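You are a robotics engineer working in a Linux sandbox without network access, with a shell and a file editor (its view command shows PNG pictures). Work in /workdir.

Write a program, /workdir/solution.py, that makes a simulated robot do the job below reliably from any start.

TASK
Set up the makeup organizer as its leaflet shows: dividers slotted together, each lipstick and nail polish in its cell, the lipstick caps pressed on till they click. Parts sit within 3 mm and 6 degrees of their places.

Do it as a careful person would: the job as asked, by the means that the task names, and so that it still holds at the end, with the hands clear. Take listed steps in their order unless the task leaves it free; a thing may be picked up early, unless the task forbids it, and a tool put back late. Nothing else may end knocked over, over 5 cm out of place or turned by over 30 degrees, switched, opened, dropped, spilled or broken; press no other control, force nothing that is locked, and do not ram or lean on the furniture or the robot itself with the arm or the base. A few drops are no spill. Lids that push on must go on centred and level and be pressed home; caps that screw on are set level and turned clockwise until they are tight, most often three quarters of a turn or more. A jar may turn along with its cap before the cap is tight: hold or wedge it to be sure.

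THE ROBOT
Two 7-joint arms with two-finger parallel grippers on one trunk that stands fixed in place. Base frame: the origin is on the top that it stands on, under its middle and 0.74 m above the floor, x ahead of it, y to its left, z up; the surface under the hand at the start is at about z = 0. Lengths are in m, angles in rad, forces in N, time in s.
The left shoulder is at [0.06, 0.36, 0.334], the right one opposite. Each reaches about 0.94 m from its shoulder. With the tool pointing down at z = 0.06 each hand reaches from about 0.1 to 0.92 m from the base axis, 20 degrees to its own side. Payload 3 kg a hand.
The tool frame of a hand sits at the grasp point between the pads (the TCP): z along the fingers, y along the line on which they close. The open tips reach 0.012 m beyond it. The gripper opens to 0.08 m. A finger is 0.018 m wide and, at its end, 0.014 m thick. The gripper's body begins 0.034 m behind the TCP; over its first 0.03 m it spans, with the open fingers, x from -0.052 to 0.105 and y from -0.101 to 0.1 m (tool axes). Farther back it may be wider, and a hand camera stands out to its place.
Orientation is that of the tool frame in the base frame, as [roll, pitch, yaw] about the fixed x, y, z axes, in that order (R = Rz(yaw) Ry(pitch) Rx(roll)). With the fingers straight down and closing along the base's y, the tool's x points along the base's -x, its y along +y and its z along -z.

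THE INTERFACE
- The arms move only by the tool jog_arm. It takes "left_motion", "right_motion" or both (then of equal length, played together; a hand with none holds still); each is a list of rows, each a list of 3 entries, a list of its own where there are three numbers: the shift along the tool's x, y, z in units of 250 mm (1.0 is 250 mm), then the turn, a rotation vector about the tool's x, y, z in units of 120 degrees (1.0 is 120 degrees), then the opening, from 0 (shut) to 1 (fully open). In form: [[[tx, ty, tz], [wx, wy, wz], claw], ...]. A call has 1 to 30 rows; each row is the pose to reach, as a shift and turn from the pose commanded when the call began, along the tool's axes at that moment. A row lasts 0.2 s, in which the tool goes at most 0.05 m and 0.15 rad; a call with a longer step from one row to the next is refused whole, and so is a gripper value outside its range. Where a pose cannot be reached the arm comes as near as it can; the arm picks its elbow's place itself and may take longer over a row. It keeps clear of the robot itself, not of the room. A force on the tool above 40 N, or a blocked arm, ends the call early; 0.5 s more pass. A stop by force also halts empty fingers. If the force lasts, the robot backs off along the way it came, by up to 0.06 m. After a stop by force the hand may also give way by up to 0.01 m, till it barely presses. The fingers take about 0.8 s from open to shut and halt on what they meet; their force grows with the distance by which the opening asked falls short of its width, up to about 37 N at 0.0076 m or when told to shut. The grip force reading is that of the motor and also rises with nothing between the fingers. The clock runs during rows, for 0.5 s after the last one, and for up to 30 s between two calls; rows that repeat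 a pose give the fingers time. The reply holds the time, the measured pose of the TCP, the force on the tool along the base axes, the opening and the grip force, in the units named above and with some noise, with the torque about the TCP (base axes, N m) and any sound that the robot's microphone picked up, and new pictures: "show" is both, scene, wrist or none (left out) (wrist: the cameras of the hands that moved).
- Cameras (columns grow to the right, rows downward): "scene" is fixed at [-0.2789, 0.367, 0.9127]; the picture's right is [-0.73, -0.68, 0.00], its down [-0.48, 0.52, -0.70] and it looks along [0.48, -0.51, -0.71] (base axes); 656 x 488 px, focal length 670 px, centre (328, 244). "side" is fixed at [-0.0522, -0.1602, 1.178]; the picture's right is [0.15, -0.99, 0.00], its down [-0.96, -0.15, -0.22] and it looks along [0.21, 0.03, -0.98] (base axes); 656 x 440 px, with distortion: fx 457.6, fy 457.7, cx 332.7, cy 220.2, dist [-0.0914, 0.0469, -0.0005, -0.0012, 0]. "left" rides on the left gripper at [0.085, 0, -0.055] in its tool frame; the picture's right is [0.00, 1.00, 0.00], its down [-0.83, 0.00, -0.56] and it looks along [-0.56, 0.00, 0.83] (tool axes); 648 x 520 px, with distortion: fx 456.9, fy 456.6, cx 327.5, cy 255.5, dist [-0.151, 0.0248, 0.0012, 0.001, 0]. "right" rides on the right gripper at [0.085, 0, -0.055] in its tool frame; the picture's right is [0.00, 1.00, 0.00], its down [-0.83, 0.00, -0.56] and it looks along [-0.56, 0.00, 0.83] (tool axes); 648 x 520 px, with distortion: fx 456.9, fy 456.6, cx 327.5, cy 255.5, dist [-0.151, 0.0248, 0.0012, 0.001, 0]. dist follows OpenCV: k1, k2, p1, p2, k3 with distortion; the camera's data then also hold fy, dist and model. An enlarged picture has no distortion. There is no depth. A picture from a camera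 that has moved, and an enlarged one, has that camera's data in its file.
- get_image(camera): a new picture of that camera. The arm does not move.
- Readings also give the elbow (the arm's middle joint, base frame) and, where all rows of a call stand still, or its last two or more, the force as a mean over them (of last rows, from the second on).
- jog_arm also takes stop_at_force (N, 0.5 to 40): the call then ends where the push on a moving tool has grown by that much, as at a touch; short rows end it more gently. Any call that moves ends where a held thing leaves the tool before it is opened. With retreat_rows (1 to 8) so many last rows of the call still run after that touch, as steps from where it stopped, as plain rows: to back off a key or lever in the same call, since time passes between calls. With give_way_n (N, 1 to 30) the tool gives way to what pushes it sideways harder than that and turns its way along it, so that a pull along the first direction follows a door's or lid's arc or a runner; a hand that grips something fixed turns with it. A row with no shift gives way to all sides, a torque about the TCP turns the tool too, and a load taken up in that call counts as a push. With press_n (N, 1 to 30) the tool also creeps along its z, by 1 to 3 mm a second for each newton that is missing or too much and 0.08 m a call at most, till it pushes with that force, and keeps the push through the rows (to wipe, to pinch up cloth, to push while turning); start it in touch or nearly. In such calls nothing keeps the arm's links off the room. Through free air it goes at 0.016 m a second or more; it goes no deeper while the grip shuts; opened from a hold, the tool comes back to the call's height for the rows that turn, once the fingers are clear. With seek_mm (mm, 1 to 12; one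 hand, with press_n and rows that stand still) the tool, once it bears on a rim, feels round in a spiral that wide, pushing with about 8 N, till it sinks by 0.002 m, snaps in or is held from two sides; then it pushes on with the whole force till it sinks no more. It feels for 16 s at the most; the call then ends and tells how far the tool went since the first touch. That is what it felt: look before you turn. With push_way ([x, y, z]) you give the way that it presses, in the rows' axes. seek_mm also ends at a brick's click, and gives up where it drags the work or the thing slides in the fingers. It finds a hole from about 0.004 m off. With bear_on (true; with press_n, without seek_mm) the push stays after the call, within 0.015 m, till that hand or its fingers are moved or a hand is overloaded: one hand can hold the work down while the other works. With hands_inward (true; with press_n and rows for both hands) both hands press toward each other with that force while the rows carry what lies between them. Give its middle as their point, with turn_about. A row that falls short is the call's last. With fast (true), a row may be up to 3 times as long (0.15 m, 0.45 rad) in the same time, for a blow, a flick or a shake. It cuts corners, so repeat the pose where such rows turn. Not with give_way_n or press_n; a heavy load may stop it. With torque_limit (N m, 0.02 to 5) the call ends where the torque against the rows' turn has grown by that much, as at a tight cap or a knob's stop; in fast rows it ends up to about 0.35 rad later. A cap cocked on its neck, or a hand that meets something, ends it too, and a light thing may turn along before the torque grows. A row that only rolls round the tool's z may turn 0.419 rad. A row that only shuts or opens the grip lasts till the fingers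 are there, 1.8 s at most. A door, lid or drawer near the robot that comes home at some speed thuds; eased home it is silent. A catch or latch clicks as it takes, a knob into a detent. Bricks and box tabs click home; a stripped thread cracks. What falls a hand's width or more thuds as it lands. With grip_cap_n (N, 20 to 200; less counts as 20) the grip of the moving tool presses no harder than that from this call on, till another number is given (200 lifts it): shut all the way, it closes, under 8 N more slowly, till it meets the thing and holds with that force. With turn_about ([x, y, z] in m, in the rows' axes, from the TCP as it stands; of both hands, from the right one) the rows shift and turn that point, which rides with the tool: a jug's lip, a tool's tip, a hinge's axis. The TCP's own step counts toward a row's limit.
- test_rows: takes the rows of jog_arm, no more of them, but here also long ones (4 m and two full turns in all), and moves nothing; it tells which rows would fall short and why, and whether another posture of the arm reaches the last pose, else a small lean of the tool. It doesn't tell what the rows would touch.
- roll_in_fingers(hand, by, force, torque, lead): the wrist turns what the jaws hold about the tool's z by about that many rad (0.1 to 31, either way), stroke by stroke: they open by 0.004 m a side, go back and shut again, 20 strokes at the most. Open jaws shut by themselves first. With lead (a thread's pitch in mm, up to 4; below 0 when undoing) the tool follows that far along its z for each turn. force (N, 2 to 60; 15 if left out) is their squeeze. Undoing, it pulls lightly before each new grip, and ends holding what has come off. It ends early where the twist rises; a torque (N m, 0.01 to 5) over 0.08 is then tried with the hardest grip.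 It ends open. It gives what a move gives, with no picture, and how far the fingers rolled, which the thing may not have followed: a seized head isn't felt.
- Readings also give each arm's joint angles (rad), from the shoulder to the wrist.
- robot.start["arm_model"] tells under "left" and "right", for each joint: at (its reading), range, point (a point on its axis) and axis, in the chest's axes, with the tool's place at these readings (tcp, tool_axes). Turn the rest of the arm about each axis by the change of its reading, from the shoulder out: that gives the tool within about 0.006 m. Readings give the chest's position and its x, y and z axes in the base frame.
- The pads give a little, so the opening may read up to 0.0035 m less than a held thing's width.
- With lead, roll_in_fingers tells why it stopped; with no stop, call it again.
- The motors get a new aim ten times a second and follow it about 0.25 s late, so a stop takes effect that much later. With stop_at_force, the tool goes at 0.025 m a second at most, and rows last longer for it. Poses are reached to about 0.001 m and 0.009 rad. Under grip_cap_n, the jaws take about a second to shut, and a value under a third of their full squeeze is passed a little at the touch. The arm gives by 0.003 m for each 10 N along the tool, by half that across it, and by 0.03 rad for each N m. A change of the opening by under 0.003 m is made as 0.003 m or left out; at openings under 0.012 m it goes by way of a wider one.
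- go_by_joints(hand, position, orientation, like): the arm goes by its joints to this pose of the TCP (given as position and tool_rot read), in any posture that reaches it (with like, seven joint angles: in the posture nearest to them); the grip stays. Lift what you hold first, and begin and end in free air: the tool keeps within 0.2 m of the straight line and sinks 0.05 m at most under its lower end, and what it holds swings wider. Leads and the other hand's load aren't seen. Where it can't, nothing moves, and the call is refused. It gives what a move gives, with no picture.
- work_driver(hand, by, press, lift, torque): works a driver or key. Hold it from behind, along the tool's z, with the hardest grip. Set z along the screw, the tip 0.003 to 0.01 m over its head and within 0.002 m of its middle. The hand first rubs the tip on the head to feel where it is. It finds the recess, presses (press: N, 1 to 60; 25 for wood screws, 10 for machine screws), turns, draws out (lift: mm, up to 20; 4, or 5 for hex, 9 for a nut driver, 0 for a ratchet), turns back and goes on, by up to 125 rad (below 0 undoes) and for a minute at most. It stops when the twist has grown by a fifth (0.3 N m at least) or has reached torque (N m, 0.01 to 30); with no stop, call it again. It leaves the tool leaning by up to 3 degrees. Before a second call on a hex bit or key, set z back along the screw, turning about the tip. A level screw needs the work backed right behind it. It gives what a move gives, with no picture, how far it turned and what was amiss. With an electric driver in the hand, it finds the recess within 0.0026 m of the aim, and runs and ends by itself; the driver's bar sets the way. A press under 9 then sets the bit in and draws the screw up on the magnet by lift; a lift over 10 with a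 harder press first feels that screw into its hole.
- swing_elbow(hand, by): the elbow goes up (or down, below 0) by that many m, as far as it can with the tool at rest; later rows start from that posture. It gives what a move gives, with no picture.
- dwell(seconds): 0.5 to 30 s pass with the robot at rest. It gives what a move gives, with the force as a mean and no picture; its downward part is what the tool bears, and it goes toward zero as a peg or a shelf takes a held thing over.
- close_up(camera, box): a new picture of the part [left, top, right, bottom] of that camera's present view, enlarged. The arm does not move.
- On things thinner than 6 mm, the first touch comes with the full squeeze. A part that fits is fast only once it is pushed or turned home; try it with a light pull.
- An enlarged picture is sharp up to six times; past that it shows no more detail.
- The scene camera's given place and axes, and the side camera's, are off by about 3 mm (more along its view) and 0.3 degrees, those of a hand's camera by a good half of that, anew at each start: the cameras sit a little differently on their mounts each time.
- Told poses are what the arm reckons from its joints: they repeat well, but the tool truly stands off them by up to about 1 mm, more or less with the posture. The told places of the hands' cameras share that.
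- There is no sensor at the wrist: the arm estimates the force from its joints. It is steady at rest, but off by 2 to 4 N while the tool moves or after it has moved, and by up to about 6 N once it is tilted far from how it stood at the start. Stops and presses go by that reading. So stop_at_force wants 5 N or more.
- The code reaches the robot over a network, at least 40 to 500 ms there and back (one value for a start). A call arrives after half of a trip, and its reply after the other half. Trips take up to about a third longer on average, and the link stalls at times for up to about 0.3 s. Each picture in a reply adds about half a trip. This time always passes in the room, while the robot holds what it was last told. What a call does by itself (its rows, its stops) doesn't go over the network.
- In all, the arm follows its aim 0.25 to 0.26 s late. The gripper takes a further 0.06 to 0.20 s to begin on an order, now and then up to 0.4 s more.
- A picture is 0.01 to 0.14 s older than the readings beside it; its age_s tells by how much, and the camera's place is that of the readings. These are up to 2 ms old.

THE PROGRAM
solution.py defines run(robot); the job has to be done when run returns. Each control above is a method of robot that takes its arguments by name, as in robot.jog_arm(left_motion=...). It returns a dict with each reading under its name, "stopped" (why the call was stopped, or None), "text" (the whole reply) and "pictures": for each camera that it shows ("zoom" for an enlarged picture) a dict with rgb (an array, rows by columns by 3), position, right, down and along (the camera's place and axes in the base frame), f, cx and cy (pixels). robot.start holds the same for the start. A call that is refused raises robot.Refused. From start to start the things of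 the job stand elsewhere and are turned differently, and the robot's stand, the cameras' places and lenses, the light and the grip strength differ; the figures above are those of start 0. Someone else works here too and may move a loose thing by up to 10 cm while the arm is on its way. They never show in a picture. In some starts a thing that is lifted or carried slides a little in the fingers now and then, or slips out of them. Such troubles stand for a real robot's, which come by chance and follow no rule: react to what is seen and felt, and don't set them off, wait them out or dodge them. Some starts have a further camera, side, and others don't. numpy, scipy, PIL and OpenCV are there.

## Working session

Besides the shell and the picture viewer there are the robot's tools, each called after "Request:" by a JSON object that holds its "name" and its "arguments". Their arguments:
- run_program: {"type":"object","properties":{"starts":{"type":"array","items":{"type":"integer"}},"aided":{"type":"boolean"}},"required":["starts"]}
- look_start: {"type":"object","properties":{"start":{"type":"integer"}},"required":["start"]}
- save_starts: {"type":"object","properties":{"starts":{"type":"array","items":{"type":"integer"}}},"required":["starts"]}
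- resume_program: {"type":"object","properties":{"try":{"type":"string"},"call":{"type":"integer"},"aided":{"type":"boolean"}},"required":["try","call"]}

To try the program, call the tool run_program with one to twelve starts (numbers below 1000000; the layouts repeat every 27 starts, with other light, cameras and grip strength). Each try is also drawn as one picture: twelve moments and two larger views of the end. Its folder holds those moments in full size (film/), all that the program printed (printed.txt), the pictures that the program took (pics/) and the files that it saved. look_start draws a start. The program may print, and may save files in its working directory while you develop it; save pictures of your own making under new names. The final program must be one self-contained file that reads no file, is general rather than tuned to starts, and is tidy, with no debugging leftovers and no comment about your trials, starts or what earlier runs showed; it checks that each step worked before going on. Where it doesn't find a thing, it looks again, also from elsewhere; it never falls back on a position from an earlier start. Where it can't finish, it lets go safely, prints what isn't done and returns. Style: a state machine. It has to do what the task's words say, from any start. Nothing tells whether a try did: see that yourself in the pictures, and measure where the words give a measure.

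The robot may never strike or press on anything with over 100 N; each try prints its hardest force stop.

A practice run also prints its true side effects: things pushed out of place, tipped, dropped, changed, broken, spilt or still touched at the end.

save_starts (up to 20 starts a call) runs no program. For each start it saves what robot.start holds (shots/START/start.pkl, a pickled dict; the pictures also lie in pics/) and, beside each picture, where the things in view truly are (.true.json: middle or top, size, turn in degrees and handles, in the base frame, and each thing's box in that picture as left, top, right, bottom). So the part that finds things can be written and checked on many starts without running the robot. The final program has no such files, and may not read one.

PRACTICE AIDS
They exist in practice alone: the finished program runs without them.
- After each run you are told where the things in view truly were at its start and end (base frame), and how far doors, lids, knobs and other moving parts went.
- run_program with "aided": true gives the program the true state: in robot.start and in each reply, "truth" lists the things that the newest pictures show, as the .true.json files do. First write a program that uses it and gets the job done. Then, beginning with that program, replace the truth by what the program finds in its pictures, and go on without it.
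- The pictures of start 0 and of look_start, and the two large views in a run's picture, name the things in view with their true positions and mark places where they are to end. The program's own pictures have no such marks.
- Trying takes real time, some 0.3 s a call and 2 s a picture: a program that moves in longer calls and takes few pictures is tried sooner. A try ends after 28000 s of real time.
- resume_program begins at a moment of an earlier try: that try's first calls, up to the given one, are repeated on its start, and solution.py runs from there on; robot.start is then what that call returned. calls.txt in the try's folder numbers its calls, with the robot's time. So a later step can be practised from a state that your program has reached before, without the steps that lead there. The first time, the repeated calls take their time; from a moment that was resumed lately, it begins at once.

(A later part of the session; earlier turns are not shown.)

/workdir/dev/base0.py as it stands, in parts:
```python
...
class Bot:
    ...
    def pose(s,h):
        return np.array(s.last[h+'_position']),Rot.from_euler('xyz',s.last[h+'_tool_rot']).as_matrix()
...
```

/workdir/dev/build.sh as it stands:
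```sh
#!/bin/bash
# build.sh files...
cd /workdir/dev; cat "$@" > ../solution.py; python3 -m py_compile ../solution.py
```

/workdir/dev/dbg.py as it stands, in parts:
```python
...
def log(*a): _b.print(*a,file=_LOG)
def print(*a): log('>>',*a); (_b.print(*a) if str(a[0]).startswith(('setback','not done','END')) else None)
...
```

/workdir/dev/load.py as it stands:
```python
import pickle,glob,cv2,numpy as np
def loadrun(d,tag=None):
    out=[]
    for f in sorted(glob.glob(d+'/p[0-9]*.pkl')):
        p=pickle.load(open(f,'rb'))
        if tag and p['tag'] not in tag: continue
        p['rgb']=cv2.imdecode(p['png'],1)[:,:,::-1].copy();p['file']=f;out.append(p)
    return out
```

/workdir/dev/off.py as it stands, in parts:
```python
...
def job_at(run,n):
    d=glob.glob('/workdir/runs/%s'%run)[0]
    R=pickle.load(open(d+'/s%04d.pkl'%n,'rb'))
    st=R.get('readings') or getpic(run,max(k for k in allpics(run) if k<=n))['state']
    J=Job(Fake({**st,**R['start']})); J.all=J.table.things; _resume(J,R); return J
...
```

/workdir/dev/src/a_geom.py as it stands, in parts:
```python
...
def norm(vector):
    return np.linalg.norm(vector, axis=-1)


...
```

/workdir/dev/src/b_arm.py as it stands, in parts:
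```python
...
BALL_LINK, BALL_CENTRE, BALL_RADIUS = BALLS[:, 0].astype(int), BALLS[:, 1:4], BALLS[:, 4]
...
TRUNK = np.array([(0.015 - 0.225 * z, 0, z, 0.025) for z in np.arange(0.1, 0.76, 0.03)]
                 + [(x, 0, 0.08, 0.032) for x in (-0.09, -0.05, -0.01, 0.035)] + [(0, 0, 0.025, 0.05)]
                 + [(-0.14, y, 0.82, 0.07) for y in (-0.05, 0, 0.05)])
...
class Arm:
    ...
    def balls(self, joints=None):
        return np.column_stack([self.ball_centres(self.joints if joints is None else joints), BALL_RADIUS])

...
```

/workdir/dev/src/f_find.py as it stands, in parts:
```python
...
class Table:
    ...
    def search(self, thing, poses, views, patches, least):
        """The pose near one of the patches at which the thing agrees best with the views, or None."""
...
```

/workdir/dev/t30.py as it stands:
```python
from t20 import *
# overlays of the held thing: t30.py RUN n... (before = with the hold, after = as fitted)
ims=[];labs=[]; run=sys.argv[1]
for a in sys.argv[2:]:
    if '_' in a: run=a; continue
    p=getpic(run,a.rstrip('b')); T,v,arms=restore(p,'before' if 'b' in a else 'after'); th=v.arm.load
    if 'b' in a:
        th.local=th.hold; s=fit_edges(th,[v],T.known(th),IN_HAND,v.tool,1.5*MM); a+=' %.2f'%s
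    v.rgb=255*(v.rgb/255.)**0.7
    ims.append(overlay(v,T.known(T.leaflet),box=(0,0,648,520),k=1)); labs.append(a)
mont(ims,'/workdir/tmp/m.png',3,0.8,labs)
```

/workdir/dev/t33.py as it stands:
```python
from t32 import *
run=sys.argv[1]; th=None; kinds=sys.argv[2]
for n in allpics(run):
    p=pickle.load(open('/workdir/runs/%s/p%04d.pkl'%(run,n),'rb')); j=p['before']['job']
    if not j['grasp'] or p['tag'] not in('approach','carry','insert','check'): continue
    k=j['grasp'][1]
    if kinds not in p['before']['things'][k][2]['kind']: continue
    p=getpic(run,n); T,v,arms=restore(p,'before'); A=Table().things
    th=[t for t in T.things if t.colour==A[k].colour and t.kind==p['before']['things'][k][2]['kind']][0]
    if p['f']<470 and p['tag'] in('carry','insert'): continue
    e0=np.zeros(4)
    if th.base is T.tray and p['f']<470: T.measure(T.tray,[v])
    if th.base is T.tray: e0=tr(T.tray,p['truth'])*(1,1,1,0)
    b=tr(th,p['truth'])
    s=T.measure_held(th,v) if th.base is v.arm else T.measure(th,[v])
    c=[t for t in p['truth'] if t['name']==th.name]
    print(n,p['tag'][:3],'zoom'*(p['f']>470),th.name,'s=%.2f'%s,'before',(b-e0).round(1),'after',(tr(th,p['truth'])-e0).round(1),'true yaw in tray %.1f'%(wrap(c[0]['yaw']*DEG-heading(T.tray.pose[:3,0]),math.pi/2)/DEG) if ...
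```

```bash
cd /workdir/dev; cat t60.py; cat resume.py; cat exp18.py; grep -n "^#260 " /workdir/runs/043_start241/log.txt; ls /workdir/runs/043_start241 | tr '\n' ' ' | cut -c1-1500
```

```text
# teleporting play-through that uses the job's own states
from cases import *
def play2(J,limit=45):
    T=J.table; out=[]
    for p in T.parts: p.examined=True
    for step in range(limit):
        place=next((p for p in J.places if not p.is_done()),None)
        if place is None: return True,out
        placed=[p.occupant() for p in J.places]; things=[p for p in place.parts if p in T.parts and p not in placed]
        t0=time.time(); J.approaches=0
        try:
            st=J.fetch(things,place); room=st==J.make_room
            if room: st=st()
        except Setback as e: return False,out+[str(e)]
        if st==J.draw_out: return False,out+['draw '+J.cramped[0].name]
        th,arm,pl,P=J.grasp.thing,J.arm,J.place,J.planner(); J.picks[th]+=1
        if th is T.tray:
            th.pose=shift(*J.step)@th.pose; T.tray_shift+=J.step; out.append('SLIDE for %s %s %s tilt %.0f (%.0fs)'%(room and J.cramped[0].name,(J.step[:2]*1e3).round(),arm.name[0],tilt(J.grasp.pose)/DEG,time.time()-t0)); continue
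        put=pl and P.put_in(arm,J.grasp,pl)
        if put:
            th.put_on(T.tray,pl.nearest_pose(th))
            if pl.kind==CAP: T.parts.remove(th); pl.lipstick.become(CAPPED)
        else:
            use,put=P.put_aside(arm,J.grasp,pl)
            if put is None: return False,out+['no put']
            th.put_on(None,put.pose@J.grasp.hold)
            out.append('%s%s u%.1f (%.0fs)'%('CLEAR ' if room else 'EARLY '*(pl is None),th.name[-8:],use,time.time()-t0))
    return False,out+['endless']
def c214():
    J=job_at('037_start214',610); cap=[p for p in J.table.parts if p.kind==CAP][0]
    cap.pose=shift(0.14,-0.262,0)@cap.set_down(turn(Z,57*DEG)@turn(Y,90*DEG)); return J
def last_state(run): return int(sorted(glob.glob('/workdir/runs/%s/s*.pkl'%run))[-1][-8:-4])
CASES={'213':case213,'214':c214,'162':lambda:job_at('033_start162',923),'166':lambda:job_at('033_start166',389),'168':lambda:job_at('033_start168',1065),'160':lambda:job_at('033_start160',980)}
def one(k): return k,play2(CASES[k]())
if __name__=='__main__':
    with mp.Pool(2) as P:
        for r in P.imap(one,sys.argv[1:] or CASES): print(*r,flush=True)
# resume.py RUN N [state] [extra.py]: build a dev solution that goes on from call N of that run
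import sys,glob,pickle,base64,os
run,n=sys.argv[1],int(sys.argv[2]); R=pickle.load(open(glob.glob('/workdir/runs/%s/s%04d.pkl'%(run,n))[0],'rb')); R['n']=n
if len(sys.argv)>3 and sys.argv[3]!='-': R['state']=sys.argv[3]
open('/workdir/tmp/res.py','w').write('\nimport base64\nRESUME=pickle.loads(base64.b64decode(%r))\n'%base64.b64encode(pickle.dumps(R)))
os.system('./build.sh src/*.py dbg.py ../tmp/res.py '+' '.join(sys.argv[4:])); print(R['state'])

LIMIT=16; STAGE={'n':0}; _fetch=Job.fetch; _hs=Planner.helpful_steps
def fetch(s,things,place):
    T=s.table
    if STAGE['n']==0: STAGE.update(n=1,trunk=norm(T.tray.middle[:2]-(0.155,-0.125))<0.01,cap=None)
    if STAGE['trunk'] and STAGE['n']==1:
        step=np.r_[np.array((0.083,-0.153))-T.tray.middle[:2],0]
        if norm(step)>0.008 and s.picks[T.tray]<3:
            Planner.helpful_steps=lambda *a:[step]; pick=s.planner().sliding_pick(things); Planner.helpful_steps=_hs
            log('STAGED',pick and pick.step)
            if pick: return s.begin(pick,None)
        STAGE['n']=2; T.tray_shift*=0; s.picks.clear()
        for a in s.driver.arms: a.calibrated=False; a.mount_error=np.eye(4)
        return s.choose
    if not STAGE['trunk'] and STAGE['n']==1 and place and place.kind==CAP:
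        for cap in things:
            was=cap.pose; m=shift(*cap.shape.middle); cap.pose=was@m@turn(Y,math.pi)@inverse(m)
            P=s.planner(); pick=P.relay_pick([cap],None)
            if pick and P.stands_up(pick.grasp):
                STAGE.update(n=2,cap=cap); log('STAGED flip'); return s.begin(pick,None)
            cap.pose=was
    if STAGE['cap']:
        log('STAGED up',STAGE['cap'].pose[2,2]); STAGE['cap'].lose(); STAGE['cap']=None; return s.choose
    return _fetch(s,things,place)
Job.fetch=fetch
calls.txt film.png log.txt p0005.pkl p0007.pkl p0010.pkl p0017.pkl p0020.pkl p0023.pkl p0027.pkl p0030.pkl p0034.pkl p0037.pkl p0042.pkl p0045.pkl p0048.pkl p0055.pkl p0061.pkl p0066.pkl p0069.pkl p0072.pkl p0076.pkl p0079.pkl p0083.pkl p0084.pkl p0087.pkl p0088.pkl p0098.pkl p0099.pkl p0106.pkl p0111.pkl p0122.pkl p0127.pkl p0133.pkl p0136.pkl p0139.pkl p0146.pkl p0150.pkl p0153.pkl p0156.pkl p0159.pkl p0161.pkl p0164.pkl p0168.pkl p0169.pkl p0172.pkl p0173.pkl p0179.pkl p0180.pkl p0183.pkl p0184.pkl p0187.pkl p0188.pkl p0197.pkl p0198.pkl p0200.pkl p0201.pkl p0205.pkl p0206.pkl p0209.pkl p0210.pkl p0216.pkl p0217.pkl p0221.pkl p0222.pkl p0225.pkl p0226.pkl p0233.pkl p0234.pkl p0236.pkl p0237.pkl p0242.pkl p0243.pkl p0246.pkl p0247.pkl p0253.pkl p0254.pkl p0257.pkl p0258.pkl p0261.pkl p0262.pkl p0264.pkl p0265.pkl p0268.pkl p0269.pkl p0271.pkl p0272.pkl p0275.pkl p0276.pkl p0278.pkl p0279.pkl p0282.pkl p0283.pkl p0285.pkl p0286.pkl p0289.pkl p0290.pkl p0292.pkl p0293.pkl p0296.pkl p0297.pkl p0299.pkl p0300.pkl p0303.pkl p0304.pkl p0307.pkl p0308.pkl p0314.pkl p0315.pkl p0318.pkl p0319.pkl p0322.pkl p0323.pkl p0329.pkl p0330.pkl p0333.pkl p0334.pkl p0337.pkl p0338.pkl p0340.pkl p0341.pkl p0344.pkl p0345.pkl p0347.pkl p0348.pkl p0351.pkl p0352.pkl p0354.pkl p0355.pkl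 p0358.pkl p0359.pkl p0361.pkl p0362.pkl p0365.pkl p0366.pkl p0368.pkl p0369.pkl p0372.pkl p0373.pkl p0376.pkl p0377.pkl printed.txt s0000.pkl s0023.pkl s0048.pkl s0079.pkl s0089.pkl s0091.pkl s0097.pkl s0099.pkl s
```

```bash
cd /workdir/dev; cat dbg.py; cat ed.py; grep -h STAGED /workdir/runs/043_*/log.txt; grep -c "seek\|felt\|spiral" /workdir/runs/043_*/log.txt; grep -h "seek_mm" /workdir/runs/043_*/calls.txt | cut -c1-200
```

```text
# ---- dev only
import pickle, time as _time, os, sys as _sys, builtins as _b, traceback as _tb
np.set_printoptions(precision=3, suppress=True, linewidth=200)
_LOG=open('log.txt','w',buffering=1); _T0=_time.time()
def log(*a): _b.print(*a,file=_LOG)
def print(*a): log('>>',*a); (_b.print(*a) if str(a[0]).startswith(('setback','not done','END')) else None)
def short(r): return ' | '.join(l for l in r['text'].split('\n') if not l.startswith(('left_','right_','chest','time','left joints','right joints','truth','stops so far')))[:260]
def _mm(v): return '['+' '.join('%.1f'%(x*1e3) for x in v)+']'
def _tw(t): return _mm(t[:3])+'('+' '.join('%.2f'%(x/DEG) for x in t[3:])+')'
class Spy:
    def __init__(s, robot):
        s.r=robot; s.start=robot.start; s.Refused=robot.Refused; s.n=0; s.last=robot.start; s.truth=robot.start.get('truth'); s.tag=''; s.pic=None
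    def __getattr__(s, name):
        def f(**kw):
            s.flush()
            try: r=getattr(s.r,name)(**kw)
            except s.Refused as e:
                log('  REFUSED',name,e); raise
            s.n+=1
            if r.get('truth'): s.truth=r['truth']
            if 'time' in r and name not in('get_image','close_up'):
                s.last=r
                h=kw.get('hand') or ('left' if 'left_motion' in kw else 'right')
                extra=short(r)
                if extra or r['stopped'] or (name=='jog_arm' and s.tag not in('survey','calibrate')):
                    log('    #%d %.1f %s %s p%s F%s gap %.1f/%.0f %s'%(s.n,r['time'],name[:3],h[0],_mm(r[h+'_position']),r[h+'_ft_force'],r[h+'_finger_gap']*1e3,r[h+'_grasp_force'],extra))
            for c,p in r.get('pictures',{}).items():
                d={k:v for k,v in p.items() if k!='rgb'}
                d['png']=cv2.imencode('.png',p['rgb'][:,:,::-1])[1]
                d['camera']=kw.get('camera');d['truth']=r.get('truth');d['tag']=s.tag
                d['state']={k:v for k,v in s.last.items() if k.startswith(('left_','right_'))}
                d['n']=s.n; d['before']=s.model(); s.pic=d; log('    #%d picture'%s.n)
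            return r
        return f
    def model(s):
        J=s.job; A=J.all; idx=lambda b: None if b is None else b.name if isinstance(b,Arm) else A.index(b); cp=lambda m: None if m is None else m.copy()
        return dict(high=J.table.high.copy(),things=[(idx(t.base),cp(t.local),dict(mouth=t.examined,kind=t.kind,hold=cp(t.hold),last_seen=cp(t.last_seen),gone=t not in J.table.things)) for t in A],
            arms={a.name:(a.mount_error.copy(),a.mat_tint,a.held_gap,a.opening) for a in J.driver.arms},
            job=dict(place=J.place and J.places.index(J.place),arm=J.arm and J.arm.name,grasp=J.grasp and tuple(J.grasp._replace(thing=idx(J.grasp.thing))),
                     target=J.target and (J.target.cost,J.target.arm.name,J.target.pose,J.target.joints,J.target.way),aims={a.name:a.aim for a in J.driver.arms},cal={a.name:a.calibrated for a in J.driver.arms}))
    def flush(s):
        if s.pic: s.pic['after']=s.model(); pickle.dump(s.pic,open('p%04d.pkl'%s.pic['n'],'wb')); s.pic=None
def _vs_truth(th):
    c=[t for t in (SPY.truth or []) if t['name']==(th.name.replace('capped ','') if th.kind!=TRAY else 'makeup organizer')]
    if not c or th.pose is None: return ''
    mid=th.middle if th.kind!=CAPPED else apply(th.pose,(0,0,0.0325)); t=min(c,key=lambda t:norm(mid-t['centre']))
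    return ' vs truth %s tilt %.0f/%s'%(_mm(mid-t['centre']),math.acos(min(1,th.pose[2,2]))/DEG,t.get('tilt'))
_lose=Thing.lose
def _lose2(s): log('      LOST',s.name); _lose(s)
Thing.lose=_lose2
_find=Table.find
def _find2(s,t,v):
    r=_find(s,t,v)
    if r and SPY.tag!='survey': log('      FOUND',t.name,_mm(t.middle),'up',t.pose[2,:3],_vs_truth(t))
    return r
Table.find=_find2
class Stop(BaseException): pass
def _wrap(name):
    f=getattr(Job,name)
    def g(s):
        SPY.tag=name
        log('%s #%d [%.0fs] %s'%(name.upper(),SPY.n,SPY.last['time'],'%s %s tilt %.0f'%(s.grasp.thing.name,s.arm.name,tilt(s.target.pose)/DEG) if name in('approach','insert','set_down') else ''))
        SPY.flush(); pickle.dump(dict(state=name,model=SPY.model(),readings={k:v for k,v in SPY.last.items() if k.startswith(('left_','right_'))},start={k:v for k,v in SPY.start.items() if k in('arm_model','chest position')}),open('s%04d.pkl'%SPY.n,'wb'))
        HOOK(s,name)
        return f(s)
    g.__name__=name; setattr(Job,name,g)
for _n in STATES if 'STATES' in globals() else 'survey calibrate search choose approach grip slide_tray make_room carry insert set_down check press recover finish inspect examine give_up check_seating draw_out'.split():
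    if hasattr(Job,_n): _wrap(_n)
def HOOK(job,name):
    if job.setbacks.total()>=LIMIT: raise Stop
LIMIT=20; RESUME=None
def _load(T,A,arms,m):
    T.high=m.get('high',T.high)
    for n,a in arms.items(): a.mount_error,a.mat_tint,a.held_gap,a.opening=m['arms'][n]
    for t,(b,l,c) in zip(A,m['things']):
        t.base=None if b is None else arms[b] if isinstance(b,str) else A[b]; t.local=l
        if isinstance(b,str): arms[b].load=t
        if isinstance(c,dict):
            t.become(c['kind']); t.examined=c.get('mouth',False); t.hold=c['hold']; t.last_seen=c['last_seen']
            if c['gone']: T.parts.remove(t)
def _resume(J,R):
    m=R['model']; arms={a.name:a for a in J.driver.arms}; _load(J.table,J.all,arms,m); j=m['job']
    J.place=None if j['place'] is None else J.places[j['place']]; J.arm=arms.get(j['arm'])
    if j['grasp']: J.grasp=Grasp(*j['grasp']); J.grasp=J.grasp._replace(thing=J.all[J.grasp.thing])
    if j['target']: t=j['target']; J.target=Reach(t[0],arms[t[1]],t[2],t[3],t[4] if len(t)>4 else UP)
    for n,a in arms.items(): a.aim=j['aims'][n]; a.calibrated=j['cal'][n]
    J.survey=getattr(J,R['state'])
_mh=Table.measure_held
def _mh2(s,th,v):
    global QUIET
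    h=th.hold; QUIET=True; r=_mh(s,th,v); QUIET=False; t=twist_between(np.eye(4),th.local@inverse(h))
    log('      held %s s=%.2f %s%s%s'%(th.name,r,_tw(t),_vs_truth(th),' SLIP'*(th.hold is not h))); return r
Table.measure_held=_mh2
_me=Table.measure
def _me2(s,th,vs):
    p=th.pose; m=th.middle; r=_me(s,th,vs)
    if vs and SPY.tag not in('survey','calibrate') and _sys._getframe(1).f_code.co_name!='settle':
        log('      fit %s s=%.2f d%s(%.1f)%s'%(th.name,r,_mm(th.middle-m),Rotation.from_matrix(th.pose[:3,:3]@p[:3,:3].T).as_rotvec()[2]/DEG,_vs_truth(th)))
    return r
Table.measure=_me2
_ms=Table.measure_seating
def _ms2(s,th,seat,vs):
    r=_ms(s,th,seat,vs); log('      seating %s s=%.2f %s%s'%(th.name,r,_tw(twist_between(seat,th.pose)),_vs_truth(th))); return r
Table.measure_seating=_ms2
_cal=calibrate
def calibrate(arm,views,table):
    r=_cal(arm,views,table); log('      cal',arm.name,len(views),'%.2f'%(r*1e3),_tw(twist_between(np.eye(4),arm.mount_error))); return r
_gbj=Driver.go_by_joints
def _gbj2(s,arm,j):
    r=_gbj(s,arm,j)
    if not r: log('      go_by_joints missed',arm.name,j,arm.joints-j,s.reply['stopped'])
    return r
Driver.go_by_joints=_gbj2
def run(robot):
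    global SPY
    SPY=Spy(robot)
    if RESUME: SPY.start={**SPY.start,**RESUME['start']}; SPY.n=RESUME['n']
    job=SPY.job=Job(SPY); job.all=job.table.things
    if RESUME: _resume(job,RESUME)
    try: job.run()
    except Stop: print('END stopped by dev hook')
    except Exception: log(_tb.format_exc()); print('END crash',_tb.format_exc()[-300:])
    SPY.flush(); print('END t=%.0f real=%.0f setbacks=%d'%(SPY.last['time'],_time.time()-_T0,job.setbacks.total()))
    log('FINAL',[(pl.name,[round(x,1) for x in np.array(pl.miss(pl.occupant()))/(MM,DEG)]) for pl in job.places if pl.occupant()])
def sub(f,a,b):
    f='/workdir/dev/src/'+[x for x in __import__('os').listdir('/workdir/dev/src') if x.startswith(f)][0] if len(f)==1 else f
    s=open(f).read(); assert s.count(a)==1,(f,s.count(a),a); open(f,'w').write(s.replace(a,b,1))
def cut(f,a,b,new):
    f='/workdir/dev/src/'+[x for x in __import__('os').listdir('/workdir/dev/src') if x.startswith(f)][0] if len(f)==1 else f
    s=open(f).read(); assert s.count(a)==1,(f,s.count(a),a); i=s.index(a); j=s.index(b,i+1) if b else len(s); open(f,'w').write(s[:i]+new+s[j:])
STAGED flip
STAGED up 0.9999999989023017
STAGED flip
STAGED up 0.9999999998821942
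STAGED flip
STAGED up 0.9999948862071243
STAGED flip
STAGED up 0.9999999994010873
STAGED [-0.072 -0.028  0.   ]
STAGED [-0.072 -0.029  0.   ]
/workdir/runs/043_start231/log.txt:0
/workdir/runs/043_start234/log.txt:0
/workdir/runs/043_start235/log.txt:0
/workdir/runs/043_start238/log.txt:0
/workdir/runs/043_start241/log.txt:0
/workdir/runs/043_start268/log.txt:0
```

```bash
cd /workdir/dev; ./lg 043_start235 640 690 | head -70; sed -n 645,656p /workdir/runs/043_start235/calls.txt | cut -c1-200; grep "#260 " /workdir/runs/043_start241/log.txt | head -2
```

```text
640 held cap s=0.82 [-0.0 0.2 -0.0](-0.35 -0.12 -0.29) vs [0.5 -0.3 0.9] tilt 90/89
INSERT #643 [1131s] cap right tilt 52
644 fit tray s=0.87 d[0.5 0.4 0.2](-0.5) vs [1.1 0.5 -0.6] tilt 0/0
645 held cap s=0.81 [-0.0 0.2 -0.0](-0.32 -0.07 -0.26) vs [0.7 1.0 0.3] tilt 0/1
645 fit orange lipstick s=0.00 d[0.0 0.0 -0.1](-0.0) vs [1.2 0.4 -0.3] tilt 0/0
#646 1132.2 jog r p[273.8 2.5 167.8] F[1.9, 0.6, -1.6] gap 22.9/32
#647 1137.0 jog r p[273.6 2.7 107.9] F[1.6, 0.4, -1.8] gap 22.9/32
648 fit tray s=0.80 d[-0.2 -0.3 0.2](0.4) vs [0.9 0.2 -0.4] tilt 0/0
649 held cap s=0.84 [-0.1 0.2 0.0](-0.33 -0.05 -0.27) vs [1.1 0.7 0.9] tilt 0/0
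649 fit orange lipstick s=0.63 d[-1.6 1.2 -0.7](0.0) vs [2.4 -4.7 -0.9] tilt 0/0
#650 1139.0 jog r p[271.1 3.0 104.7] F[1.3, 1.3, -2.1] gap 22.9/32
#651 1142.6 jog r p[271.1 4.2 93.9] F[1.2, 1.7, -0.1] gap 22.9/32 stopped in row 15 (right hand): the force on the tool changed by as much as was asked; the commanded pos
#652 1159.8 jog r p[269.5 5.6 93.8] F[2.2, 0.1, 4.5] gap 22.9/32 the right tool went since the first touch: [-0.0021, 0.0014, 0.0]
652 >> setback: the cap did not go in
RECOVER #652 [1160s]
#653 1162.4 jog r p[269.5 5.5 122.0] F[0.2, 0.7, -2.3] gap 22.9/32
#654 1163.8 jog r p[270.0 5.8 177.3] F[0.7, 1.1, -3.1] gap 22.9/32
CHOOSE #654 [1164s]
CARRY #654 [1164s]
656 held cap s=0.84 [-0.1 0.2 -0.0](-0.33 -0.02 -0.25) vs [1.4 -0.1 0.3] tilt 0/0
SET_DOWN #658 [1172s] cap right tilt 38
660 held cap s=0.86 [-0.0 0.1 -0.0](-0.32 -0.07 -0.23) vs [1.3 1.2 1.5] tilt 90/90
#661 1177.8 jog r p[209.8 177.7 24.1] F[-0.1, -1.0, -1.2] gap 22.9/32
#662 1180.0 jog r p[209.8 177.6 18.3] F[-0.2, -1.8, 3.2] gap 22.9/32
#663 1181.4 jog r p[209.7 177.6 16.4] F[0.6, -1.4, 0.0] gap 30.8/0
#664 1184.0 jog r p[209.8 176.9 46.6] F[0.1, -1.1, -0.4] gap 30.8/0
#665 1185.3 jog r p[209.4 177.4 101.9] F[0.4, 0.1, -1.4] gap 30.8/0
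CHECK #665 [1185s]
666 fit cap s=0.94 d[0.1 -0.6 -0.4](0.1) vs [0.2 -0.4 -0.2] tilt 90/90
667 fit cap s=0.87 d[0.1 0.2 0.3](-0.0) vs [0.4 -0.2 0.1] tilt 90/90
CHOOSE #667 [1185s]
INSPECT #667 [1185s]
675 fit tray s=0.70 d[-1.0 -1.1 0.1](-0.0) vs [-0.2 -0.9 -0.3] tilt 0/0
677 fit tray s=0.68 d[0.1 0.1 0.1](-0.1) vs [-0.0 -0.8 -0.2] tilt 0/0
677 fit long divider s=0.71 d[0.0 0.0 -0.0](0.0) vs [0.1 -0.5 0.6] tilt 0/0
677 fit short divider s=0.85 d[0.0 0.0 -0.0](-0.0) vs [-1.1 -0.8 0.6] tilt 0/0
677 fit short divider s=0.86 d[-0.0 0.0 -0.0](-0.0) vs [-0.5 -0.6 0.7] tilt 0/0
677 fit short divider s=0.70 d[0.0 -0.0 -0.0](-0.0) vs [-0.6 -0.0 0.6] tilt 0/0
677 fit red capped lipstick s=0.65 d[-0.1 -0.8 -0.1](0.0) vs [-0.2 -1.6 0.4] tilt 0/0
677 fit pink capped lipstick s=0.66 d[0.6 -0.5 0.1](-0.0) vs [0.6 -1.3 0.2] tilt 0/0
677 fit orange lipstick s=0.73 d[-0.6 3.0 0.9](0.1) vs [-0.1 -0.6 0.1] tilt 0/0
677 fit purple lipstick s=0.69 d[0.1 -0.7 0.0](0.0) vs [-0.4 0.0 -0.0] tilt 0/0
683 fit tray s=0.73 d[0.5 0.7 -0.7](0.1) vs [0.5 -0.1 -0.8] tilt 0/0
685 fit tray s=0.75 d[-0.3 0.1 0.1](0.1) vs [0.2 -0.0 -0.7] tilt 0/0
685 fit long divider s=0.74 d[-0.0 0.0 -0.0](0.0) vs [0.4 0.3 0.1] tilt 0/0
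685 fit short divider s=0.80 d[-0.0 0.0 -0.0](0.0) vs [-0.8 -0.1 0.1] tilt 0/0
685 fit short divider s=0.71 d[-0.0 0.0 -0.0](0.0) vs [-0.2 0.2 0.1] tilt 0/0
685 fit short divider s=0.84 d[0.0 -0.0 -0.0](-0.0) vs [-0.4 0.6 0.2] tilt 0/0
685 fit red capped lipstick s=0.70 d[-0.0 0.5 -0.1](0.0) vs [0.2 -0.2 -0.6] tilt 0/0
685 fit pink capped lipstick s=0.70 d[-0.4 0.8 -0.0](0.0) vs [0.5 0.4 -0.4] tilt 0/0
685 fit orange lipstick s=0.58 d[-0.5 0.4 -0.1](-0.0) vs [-0.3 0.5 -0.4] tilt 0/0
685 fit purple lipstick s=0.89 d[-0.1 0.3 0.1](0.0) vs [-0.3 1.0 -0.4] tilt 0/0
CHOOSE #685 [1215s]
APPROACH #685 [1215s] orange lipstick left tilt 0
#686 1230.4 jog l p[374.8 684.4 350.0] F[-0.3, 0.3, -0.6] gap 36.1/0
645 1131.2 s close_up
646 1132.2 s jog_arm
647 1137.0 s jog_arm
648 1137.1 s get_image
649 1137.4 s close_up
650 1139.0 s jog_arm
651 1142.6 s jog_arm
652 1159.8 s jog_arm
653 1162.4 s jog_arm
654 1163.8 s jog_arm
655 1163.9 s get_image
656 1164.1 s close_up
    #260 451.3 jog l p[86.4 -196.8 111.2] F[0.2, 0.6, 0.6] gap 3.4/39 left hand out of reach, approached as far as the arm can: row 5 (row 5: the arm would meet the robot's body; short by 0.003 m and 0.0 rad) | head pan, tilt: [-0.187, 1.129]
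RECOVER #260 [451s] 
```

```bash
cd /workdir/dev; cat cases.py | head -30; cat > /tmp/a.py <<'E'
from t60 import *
for n in (260,332):
    try: J=job_at('043_start241',n)
    except Exception as e: print(n,e); continue
    a=J.driver.arms[0]; o=J.driver.arms[1]
    print(n,a.joints,o.joints,a.pose[:3,3],a.pose[:3,:3].round(2).tolist())
    B=a.balls(); O=o.balls()
    for name,Q in (('other',O),('trunk',TRUNK)):
        d=norm(B[:,None,:3]-Q[None,:,:3])-B[:,None,3]-Q[None,:,3]
        for k in np.argsort(d.ravel())[:5]:
            i,j=np.unravel_index(k,d.shape); print(name,i,BALL_LINK[i],B[i].round(3),j,Q[j].round(3),'%.1f'%(d[i,j]*1e3))
E
export OMP_NUM_THREADS=1; ./py /tmp/a.py
```

```text
from t34 import *
def move(th,x,y,yaw=None,axis=X):
    d=0 if yaw is None else yaw*DEG-heading(th.pose[:3,axis])
    m=th.middle; th.pose=shift(x,y,m[2])@turn(Z,d)@shift(*-m)@th.pose
def case213(n=221,dx=0,dy=0):
    J=job_at('037_start213',n); move(J.table.tray,0.388+dx,-0.139+dy,5.3); return J
def case214(n=581):
    J=job_at('037_start214',n); return J
260 [ 1.484  0.37  -0.003  2.229  0.846  0.548 -1.951] [-0.791 -0.297 -0.009  2.347 -0.003  1.093 -0.297] [ 0.086 -0.197  0.111] [[0.82, 0.43, -0.37], [0.39, -0.9, -0.18], [-0.42, 0.0, -0.91]]
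other 34 7 [ 0.141 -0.257  0.164  0.027] 3 [ 0.06  -0.36   0.154  0.06 ] 44.8
other 27 6 [ 0.157 -0.159  0.29   0.048] 9 [ 0.117 -0.304  0.334  0.06 ] 48.5
other 25 5 [ 0.056 -0.151  0.341  0.055] 9 [ 0.117 -0.304  0.334  0.06 ] 50.0
other 28 6 [ 0.174 -0.151  0.331  0.05 ] 9 [ 0.117 -0.304  0.334  0.06 ] 53.2
other 34 7 [ 0.141 -0.257  0.164  0.027] 2 [ 0.06  -0.36   0.094  0.068] 53.7
trunk 22 5 [ 0.069 -0.036  0.478  0.05 ] 11 [-0.082  0.     0.43   0.025] 87.2
trunk 22 5 [ 0.069 -0.036  0.478  0.05 ] 12 [-0.088  0.     0.46   0.025] 87.5
trunk 33 7 [ 0.074 -0.116  0.163  0.027] 26 [0.035 0.    0.08  0.032] 88.8
trunk 22 5 [ 0.069 -0.036  0.478  0.05 ] 10 [-0.075  0.     0.4    0.025] 92.6
trunk 22 5 [ 0.069 -0.036  0.478  0.05 ] 13 [-0.095  0.     0.49   0.025] 93.6
332 [ 1.461  0.346  0.014  2.231  0.82   0.571 -1.923] [-0.791 -0.297 -0.01   2.347 -0.003  1.093 -0.298] [ 0.085 -0.198  0.123] [[0.82, 0.43, -0.39], [0.39, -0.9, -0.18], [-0.42, -0.01, -0.91]]
other 27 6 [ 0.159 -0.16   0.301  0.048] 9 [ 0.117 -0.304  0.334  0.06 ] 45.3
other 34 7 [ 0.141 -0.257  0.174  0.027] 3 [ 0.06  -0.36   0.154  0.06 ] 45.6
other 34 7 [ 0.141 -0.257  0.174  0.027] 4 [ 0.06  -0.36   0.214  0.06 ] 50.0
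other 29 7 [ 0.137 -0.173  0.244  0.048] 9 [ 0.117 -0.304  0.334  0.06 ] 51.7
other 25 5 [ 0.058 -0.149  0.353  0.055] 9 [ 0.117 -0.304  0.334  0.06 ] 51.8
trunk 22 5 [ 0.071 -0.032  0.487  0.05 ] 12 [-0.088  0.     0.46   0.025] 90.2
trunk 22 5 [ 0.071 -0.032  0.487  0.05 ] 11 [-0.082  0.     0.43   0.025] 91.4
trunk 22 5 [ 0.071 -0.032  0.487  0.05 ] 13 [-0.095  0.     0.49   0.025] 94.7
trunk 33 7 [ 0.074 -0.116  0.175  0.027] 26 [0.035 0.    0.08  0.032] 96.3
trunk 22 5 [ 0.071 -0.032  0.487  0.05 ] 10 [-0.075  0.     0.4    0.025] 98.1
```

```bash
cd /workdir/dev; cat > /tmp/s.py <<'E'
import re,glob,collections,numpy as np
rows=[]
for f in sorted(glob.glob('/workdir/runs/0[34]*/log.txt')):
    cur=None;k=0
    for l in open(f):
        m=re.match(r'INSERT #(\d+) \S+ lipstick cap (\w+) tilt (\d+)',l)
        if m: cur=(f.split('/')[-2],int(m[1]),int(m[3]));k=0; continue
        if re.match('[A-Z]',l): cur=None
        m=re.search(r'fit \w+ lipstick s=(\S+) d\[(\S+) (\S+) (\S+)\].* vs truth \[(\S+) (\S+) (\S+)\]',l)
        if cur and m: rows.append(cur+(k,)+tuple(map(float,m.groups()))); k+=1
by=collections.defaultdict(list)
for r in rows: by[(r[2]//4*4,r[3])].append(r)
for k in sorted(by):
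    a=np.array([r[4:] for r in by[k]]); e=np.hypot(a[:,4],a[:,5])
    print(k,len(a),'s med %.2f low %d'%(np.median(a[:,0]),(a[:,0]<0.45).sum()),'err med %.1f max %.1f'%(np.median(e),e.max()),'d max %.1f'%np.hypot(a[:,1],a[:,2]).max())
for r in rows:
    if r[4]<0.5 or np.hypot(r[8],r[9])>2.8: print(r)
E
python3 /tmp/s.py; grep -n "FAIR_FIT\b.*=\|FAIR_LIKENESS.*=" src/*.py | head
```

```text
(0, 0) 1 s med 0.59 low 0 err med 0.7 max 0.7 d max 0.6
(0, 1) 1 s med 0.73 low 0 err med 1.1 max 1.1 d max 0.3
(36, 0) 19 s med 0.67 low 0 err med 0.4 max 1.7 d max 0.9
(36, 1) 19 s med 0.76 low 0 err med 0.3 max 1.8 d max 1.8
(40, 0) 2 s med 0.66 low 0 err med 0.2 max 0.3 d max 0.7
(40, 1) 2 s med 0.78 low 0 err med 0.5 max 0.6 d max 0.5
(44, 0) 81 s med 0.62 low 0 err med 0.5 max 2.1 d max 3.8
(44, 1) 81 s med 0.75 low 0 err med 0.5 max 1.5 d max 3.4
(48, 0) 7 s med 0.73 low 0 err med 1.1 max 1.6 d max 2.1
(48, 1) 7 s med 0.75 low 0 err med 0.6 max 1.2 d max 2.4
(52, 0) 89 s med 0.65 low 9 err med 1.0 max 7.2 d max 7.1
(52, 1) 89 s med 0.76 low 0 err med 0.7 max 7.6 d max 8.4
('031_start130', 504, 52, 0, 0.46, -0.4, -0.3, 0.3, 2.0, -0.9, -0.3)
('032_start143', 525, 52, 0, 0.48, -0.8, 1.4, -0.6, -1.4, -2.0, -0.4)
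('032_start144', 776, 52, 0, 0.43, 0.5, -0.3, -0.2, 1.5, -0.9, -1.1)
('032_start150', 543, 52, 0, 0.0, -0.0, 0.0, -0.1, 2.4, -0.5, -0.3)
('033_start169', 702, 52, 0, 0.62, -4.2, 3.3, 0.0, -4.0, 1.2, -0.3)
('033_start169', 715, 52, 0, 0.68, -3.0, 2.0, 0.3, -4.6, 1.5, -0.3)
('033_start169', 715, 52, 1, 0.61, 1.4, -1.2, -0.4, -2.6, 2.6, -0.8)
('038_start227', 648, 52, 0, 0.0, 0.0, -0.0, -1.2, -0.3, -0.4, -0.3)
('041_start235', 481, 52, 0, 0.47, -0.5, -0.7, 0.3, 1.7, 0.3, -0.3)
('041_start235', 564, 52, 0, 0.0, 0.0, 0.0, -0.1, 1.8, 1.9, -0.4)
('041_start241', 666, 52, 0, 0.6, -0.1, 0.2, 0.0, 5.8, -2.6, -0.3)
('041_start241', 679, 52, 0, 0.7, -2.9, -2.9, -0.2, 3.1, -1.4, -0.4)
('041_start241', 679, 52, 1, 0.6, 7.5, -1.8, 1.8, 5.5, -5.3, 1.2)
('041_start241', 732, 52, 0, 0.71, 0.0, 0.2, 0.2, 5.0, -1.4, -0.4)
('041_start241', 745, 52, 0, 0.7, -3.5, -1.0, -0.0, 4.0, -1.0, -0.4)
('043_start231', 796, 52, 0, 0.42, -2.0, -3.4, -0.0, -2.6, -1.8, -0.3)
('043_start231', 881, 52, 0, 0.0, 0.0, 0.0, -0.0, 1.2, -0.1, -0.6)
('043_start235', 473, 52, 0, 0.7, -5.7, -4.3, 0.1, -4.7, -5.5, -0.3)
('043_start235', 561, 52, 0, 0.0, 0.0, 0.0, -0.1, -0.4, -0.9, -0.6)
('043_start235', 643, 52, 0, 0.0, 0.0, 0.0, -0.1, 1.2, 0.4, -0.3)
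('043_start235', 643, 52, 1, 0.63, -1.6, 1.2, -0.7, 2.4, -4.7, -0.9)
('043_start268', 506, 52, 0, 0.0, 0.0, 0.0, -0.1, 1.2, 0.5, -0.8)
('043_start268', 746, 52, 0, 0.58, -3.6, 3.6, 0.1, -2.2, 4.4, -0.4)
src/f_find.py:11:CLEAR_LIKENESS, FAIR_LIKENESS, POOR_LIKENESS = 0.6, 0.33, 0.1
src/f_find.py:12:SHARP_FIT, FAIR_FIT, LEAST_FALLEN_FIT = 0.72, 0.42, 0.75
```

```bash
cd /workdir/dev; cat t34.py | head -30; grep -n "^from\|^def " t34.py t33.py t32.py t31.py t30.py lib.py load.py t50.py t51.py t52.py| head -60; cat py
```

```text
# teleport the rest of the job from a saved state; optional random re-placement of one cap
from off import *
import multiprocessing as mp
def play(J,verbose=False,stop=None):
    T=J.table; out=[]
    for step in range(40):
        place=next((p for p in J.places if not p.is_done()),None)
        if place is None or (stop and stop()): return True,out
        placed=[p.occupant() for p in J.places]; things=[p for p in place.parts if p in T.parts and p not in placed]
        t0=time.time()
        try: pick,pl=J.next_pick(things,place)
        except Setback as e: return False,out+[str(e)]
        if pick is None: return False,out+['no way']
        th=pick.grasp.thing; arm=pick.reach.arm; P=J.planner(); J.picks[th]+=1
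        put=pl and P.put_in(arm,pick.grasp,pl)
        if put:
            th.put_on(T.tray,pl.nearest_pose(th))
            if pl.kind==CAP: T.parts.remove(th); pl.lipstick.become(CAPPED)
            if verbose or pick.cost>4: out.append('%s %.1f'%(th.name[-8:],pick.cost))
        else:
            use,put=P.put_aside(arm,pick.grasp,pl)
            if put is None: return False,out+['no put']
            th.put_on(None,put.pose@pick.grasp.hold)
            out.append('%s%s %s w%.0f c%.1f/%.1f u%.1f up%.0f (%.0fs)'%('EARLY/CLEAR '*(pl is None),th.name[-8:],arm.name[0],pick.grasp.width*1e3,pick.cost,put.cost,use,th.pose[2,2],time.time()-t0))
    return False,out+['endless']
def first_state(run):
    for f in sorted(glob.glob('/workdir/runs/%s/s*.pkl'%run)):
        R=pickle.load(open(f,'rb'))
        if R['state']=='approach': return int(f[-8:-4])
def whole(run):
t34.py:2:from off import *
t34.py:4:def play(J,verbose=False,stop=None):
t34.py:26:def first_state(run):
t34.py:30:def whole(run):
t33.py:1:from t32 import *
t32.py:1:from off import *
t32.py:2:def tr(th,truth):
t32.py:8:def replay(run,n,show=False):
t31.py:2:from t20 import *
t31.py:4:def one(run):
t30.py:1:from t20 import *
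lib.py:5:from load import loadrun; from mont import mont
lib.py:9:def mkarms(): return {n:Arm(n,START) for n in('left','right')}
lib.py:10:def mkview(p,arms):
lib.py:14:def truth_things(T):
lib.py:27:def overlay(view,things,sel=None,box=None,k=3,margin=12):
load.py:2:def loadrun(d,tag=None):
t50.py:2:from t34 import *
t50.py:3:def one(a):
t51.py:2:from t34 import *
t51.py:3:from show import _load
t51.py:5:def cases(run):
t51.py:15:def one(a):
t52.py:1:from t34 import *
t52.py:2:def last_state(run):
t52.py:4:def one(a):
#!/bin/bash
cd /workdir/dev; PYTHONPATH=.:$PYTHONPATH python3 "$@"
```

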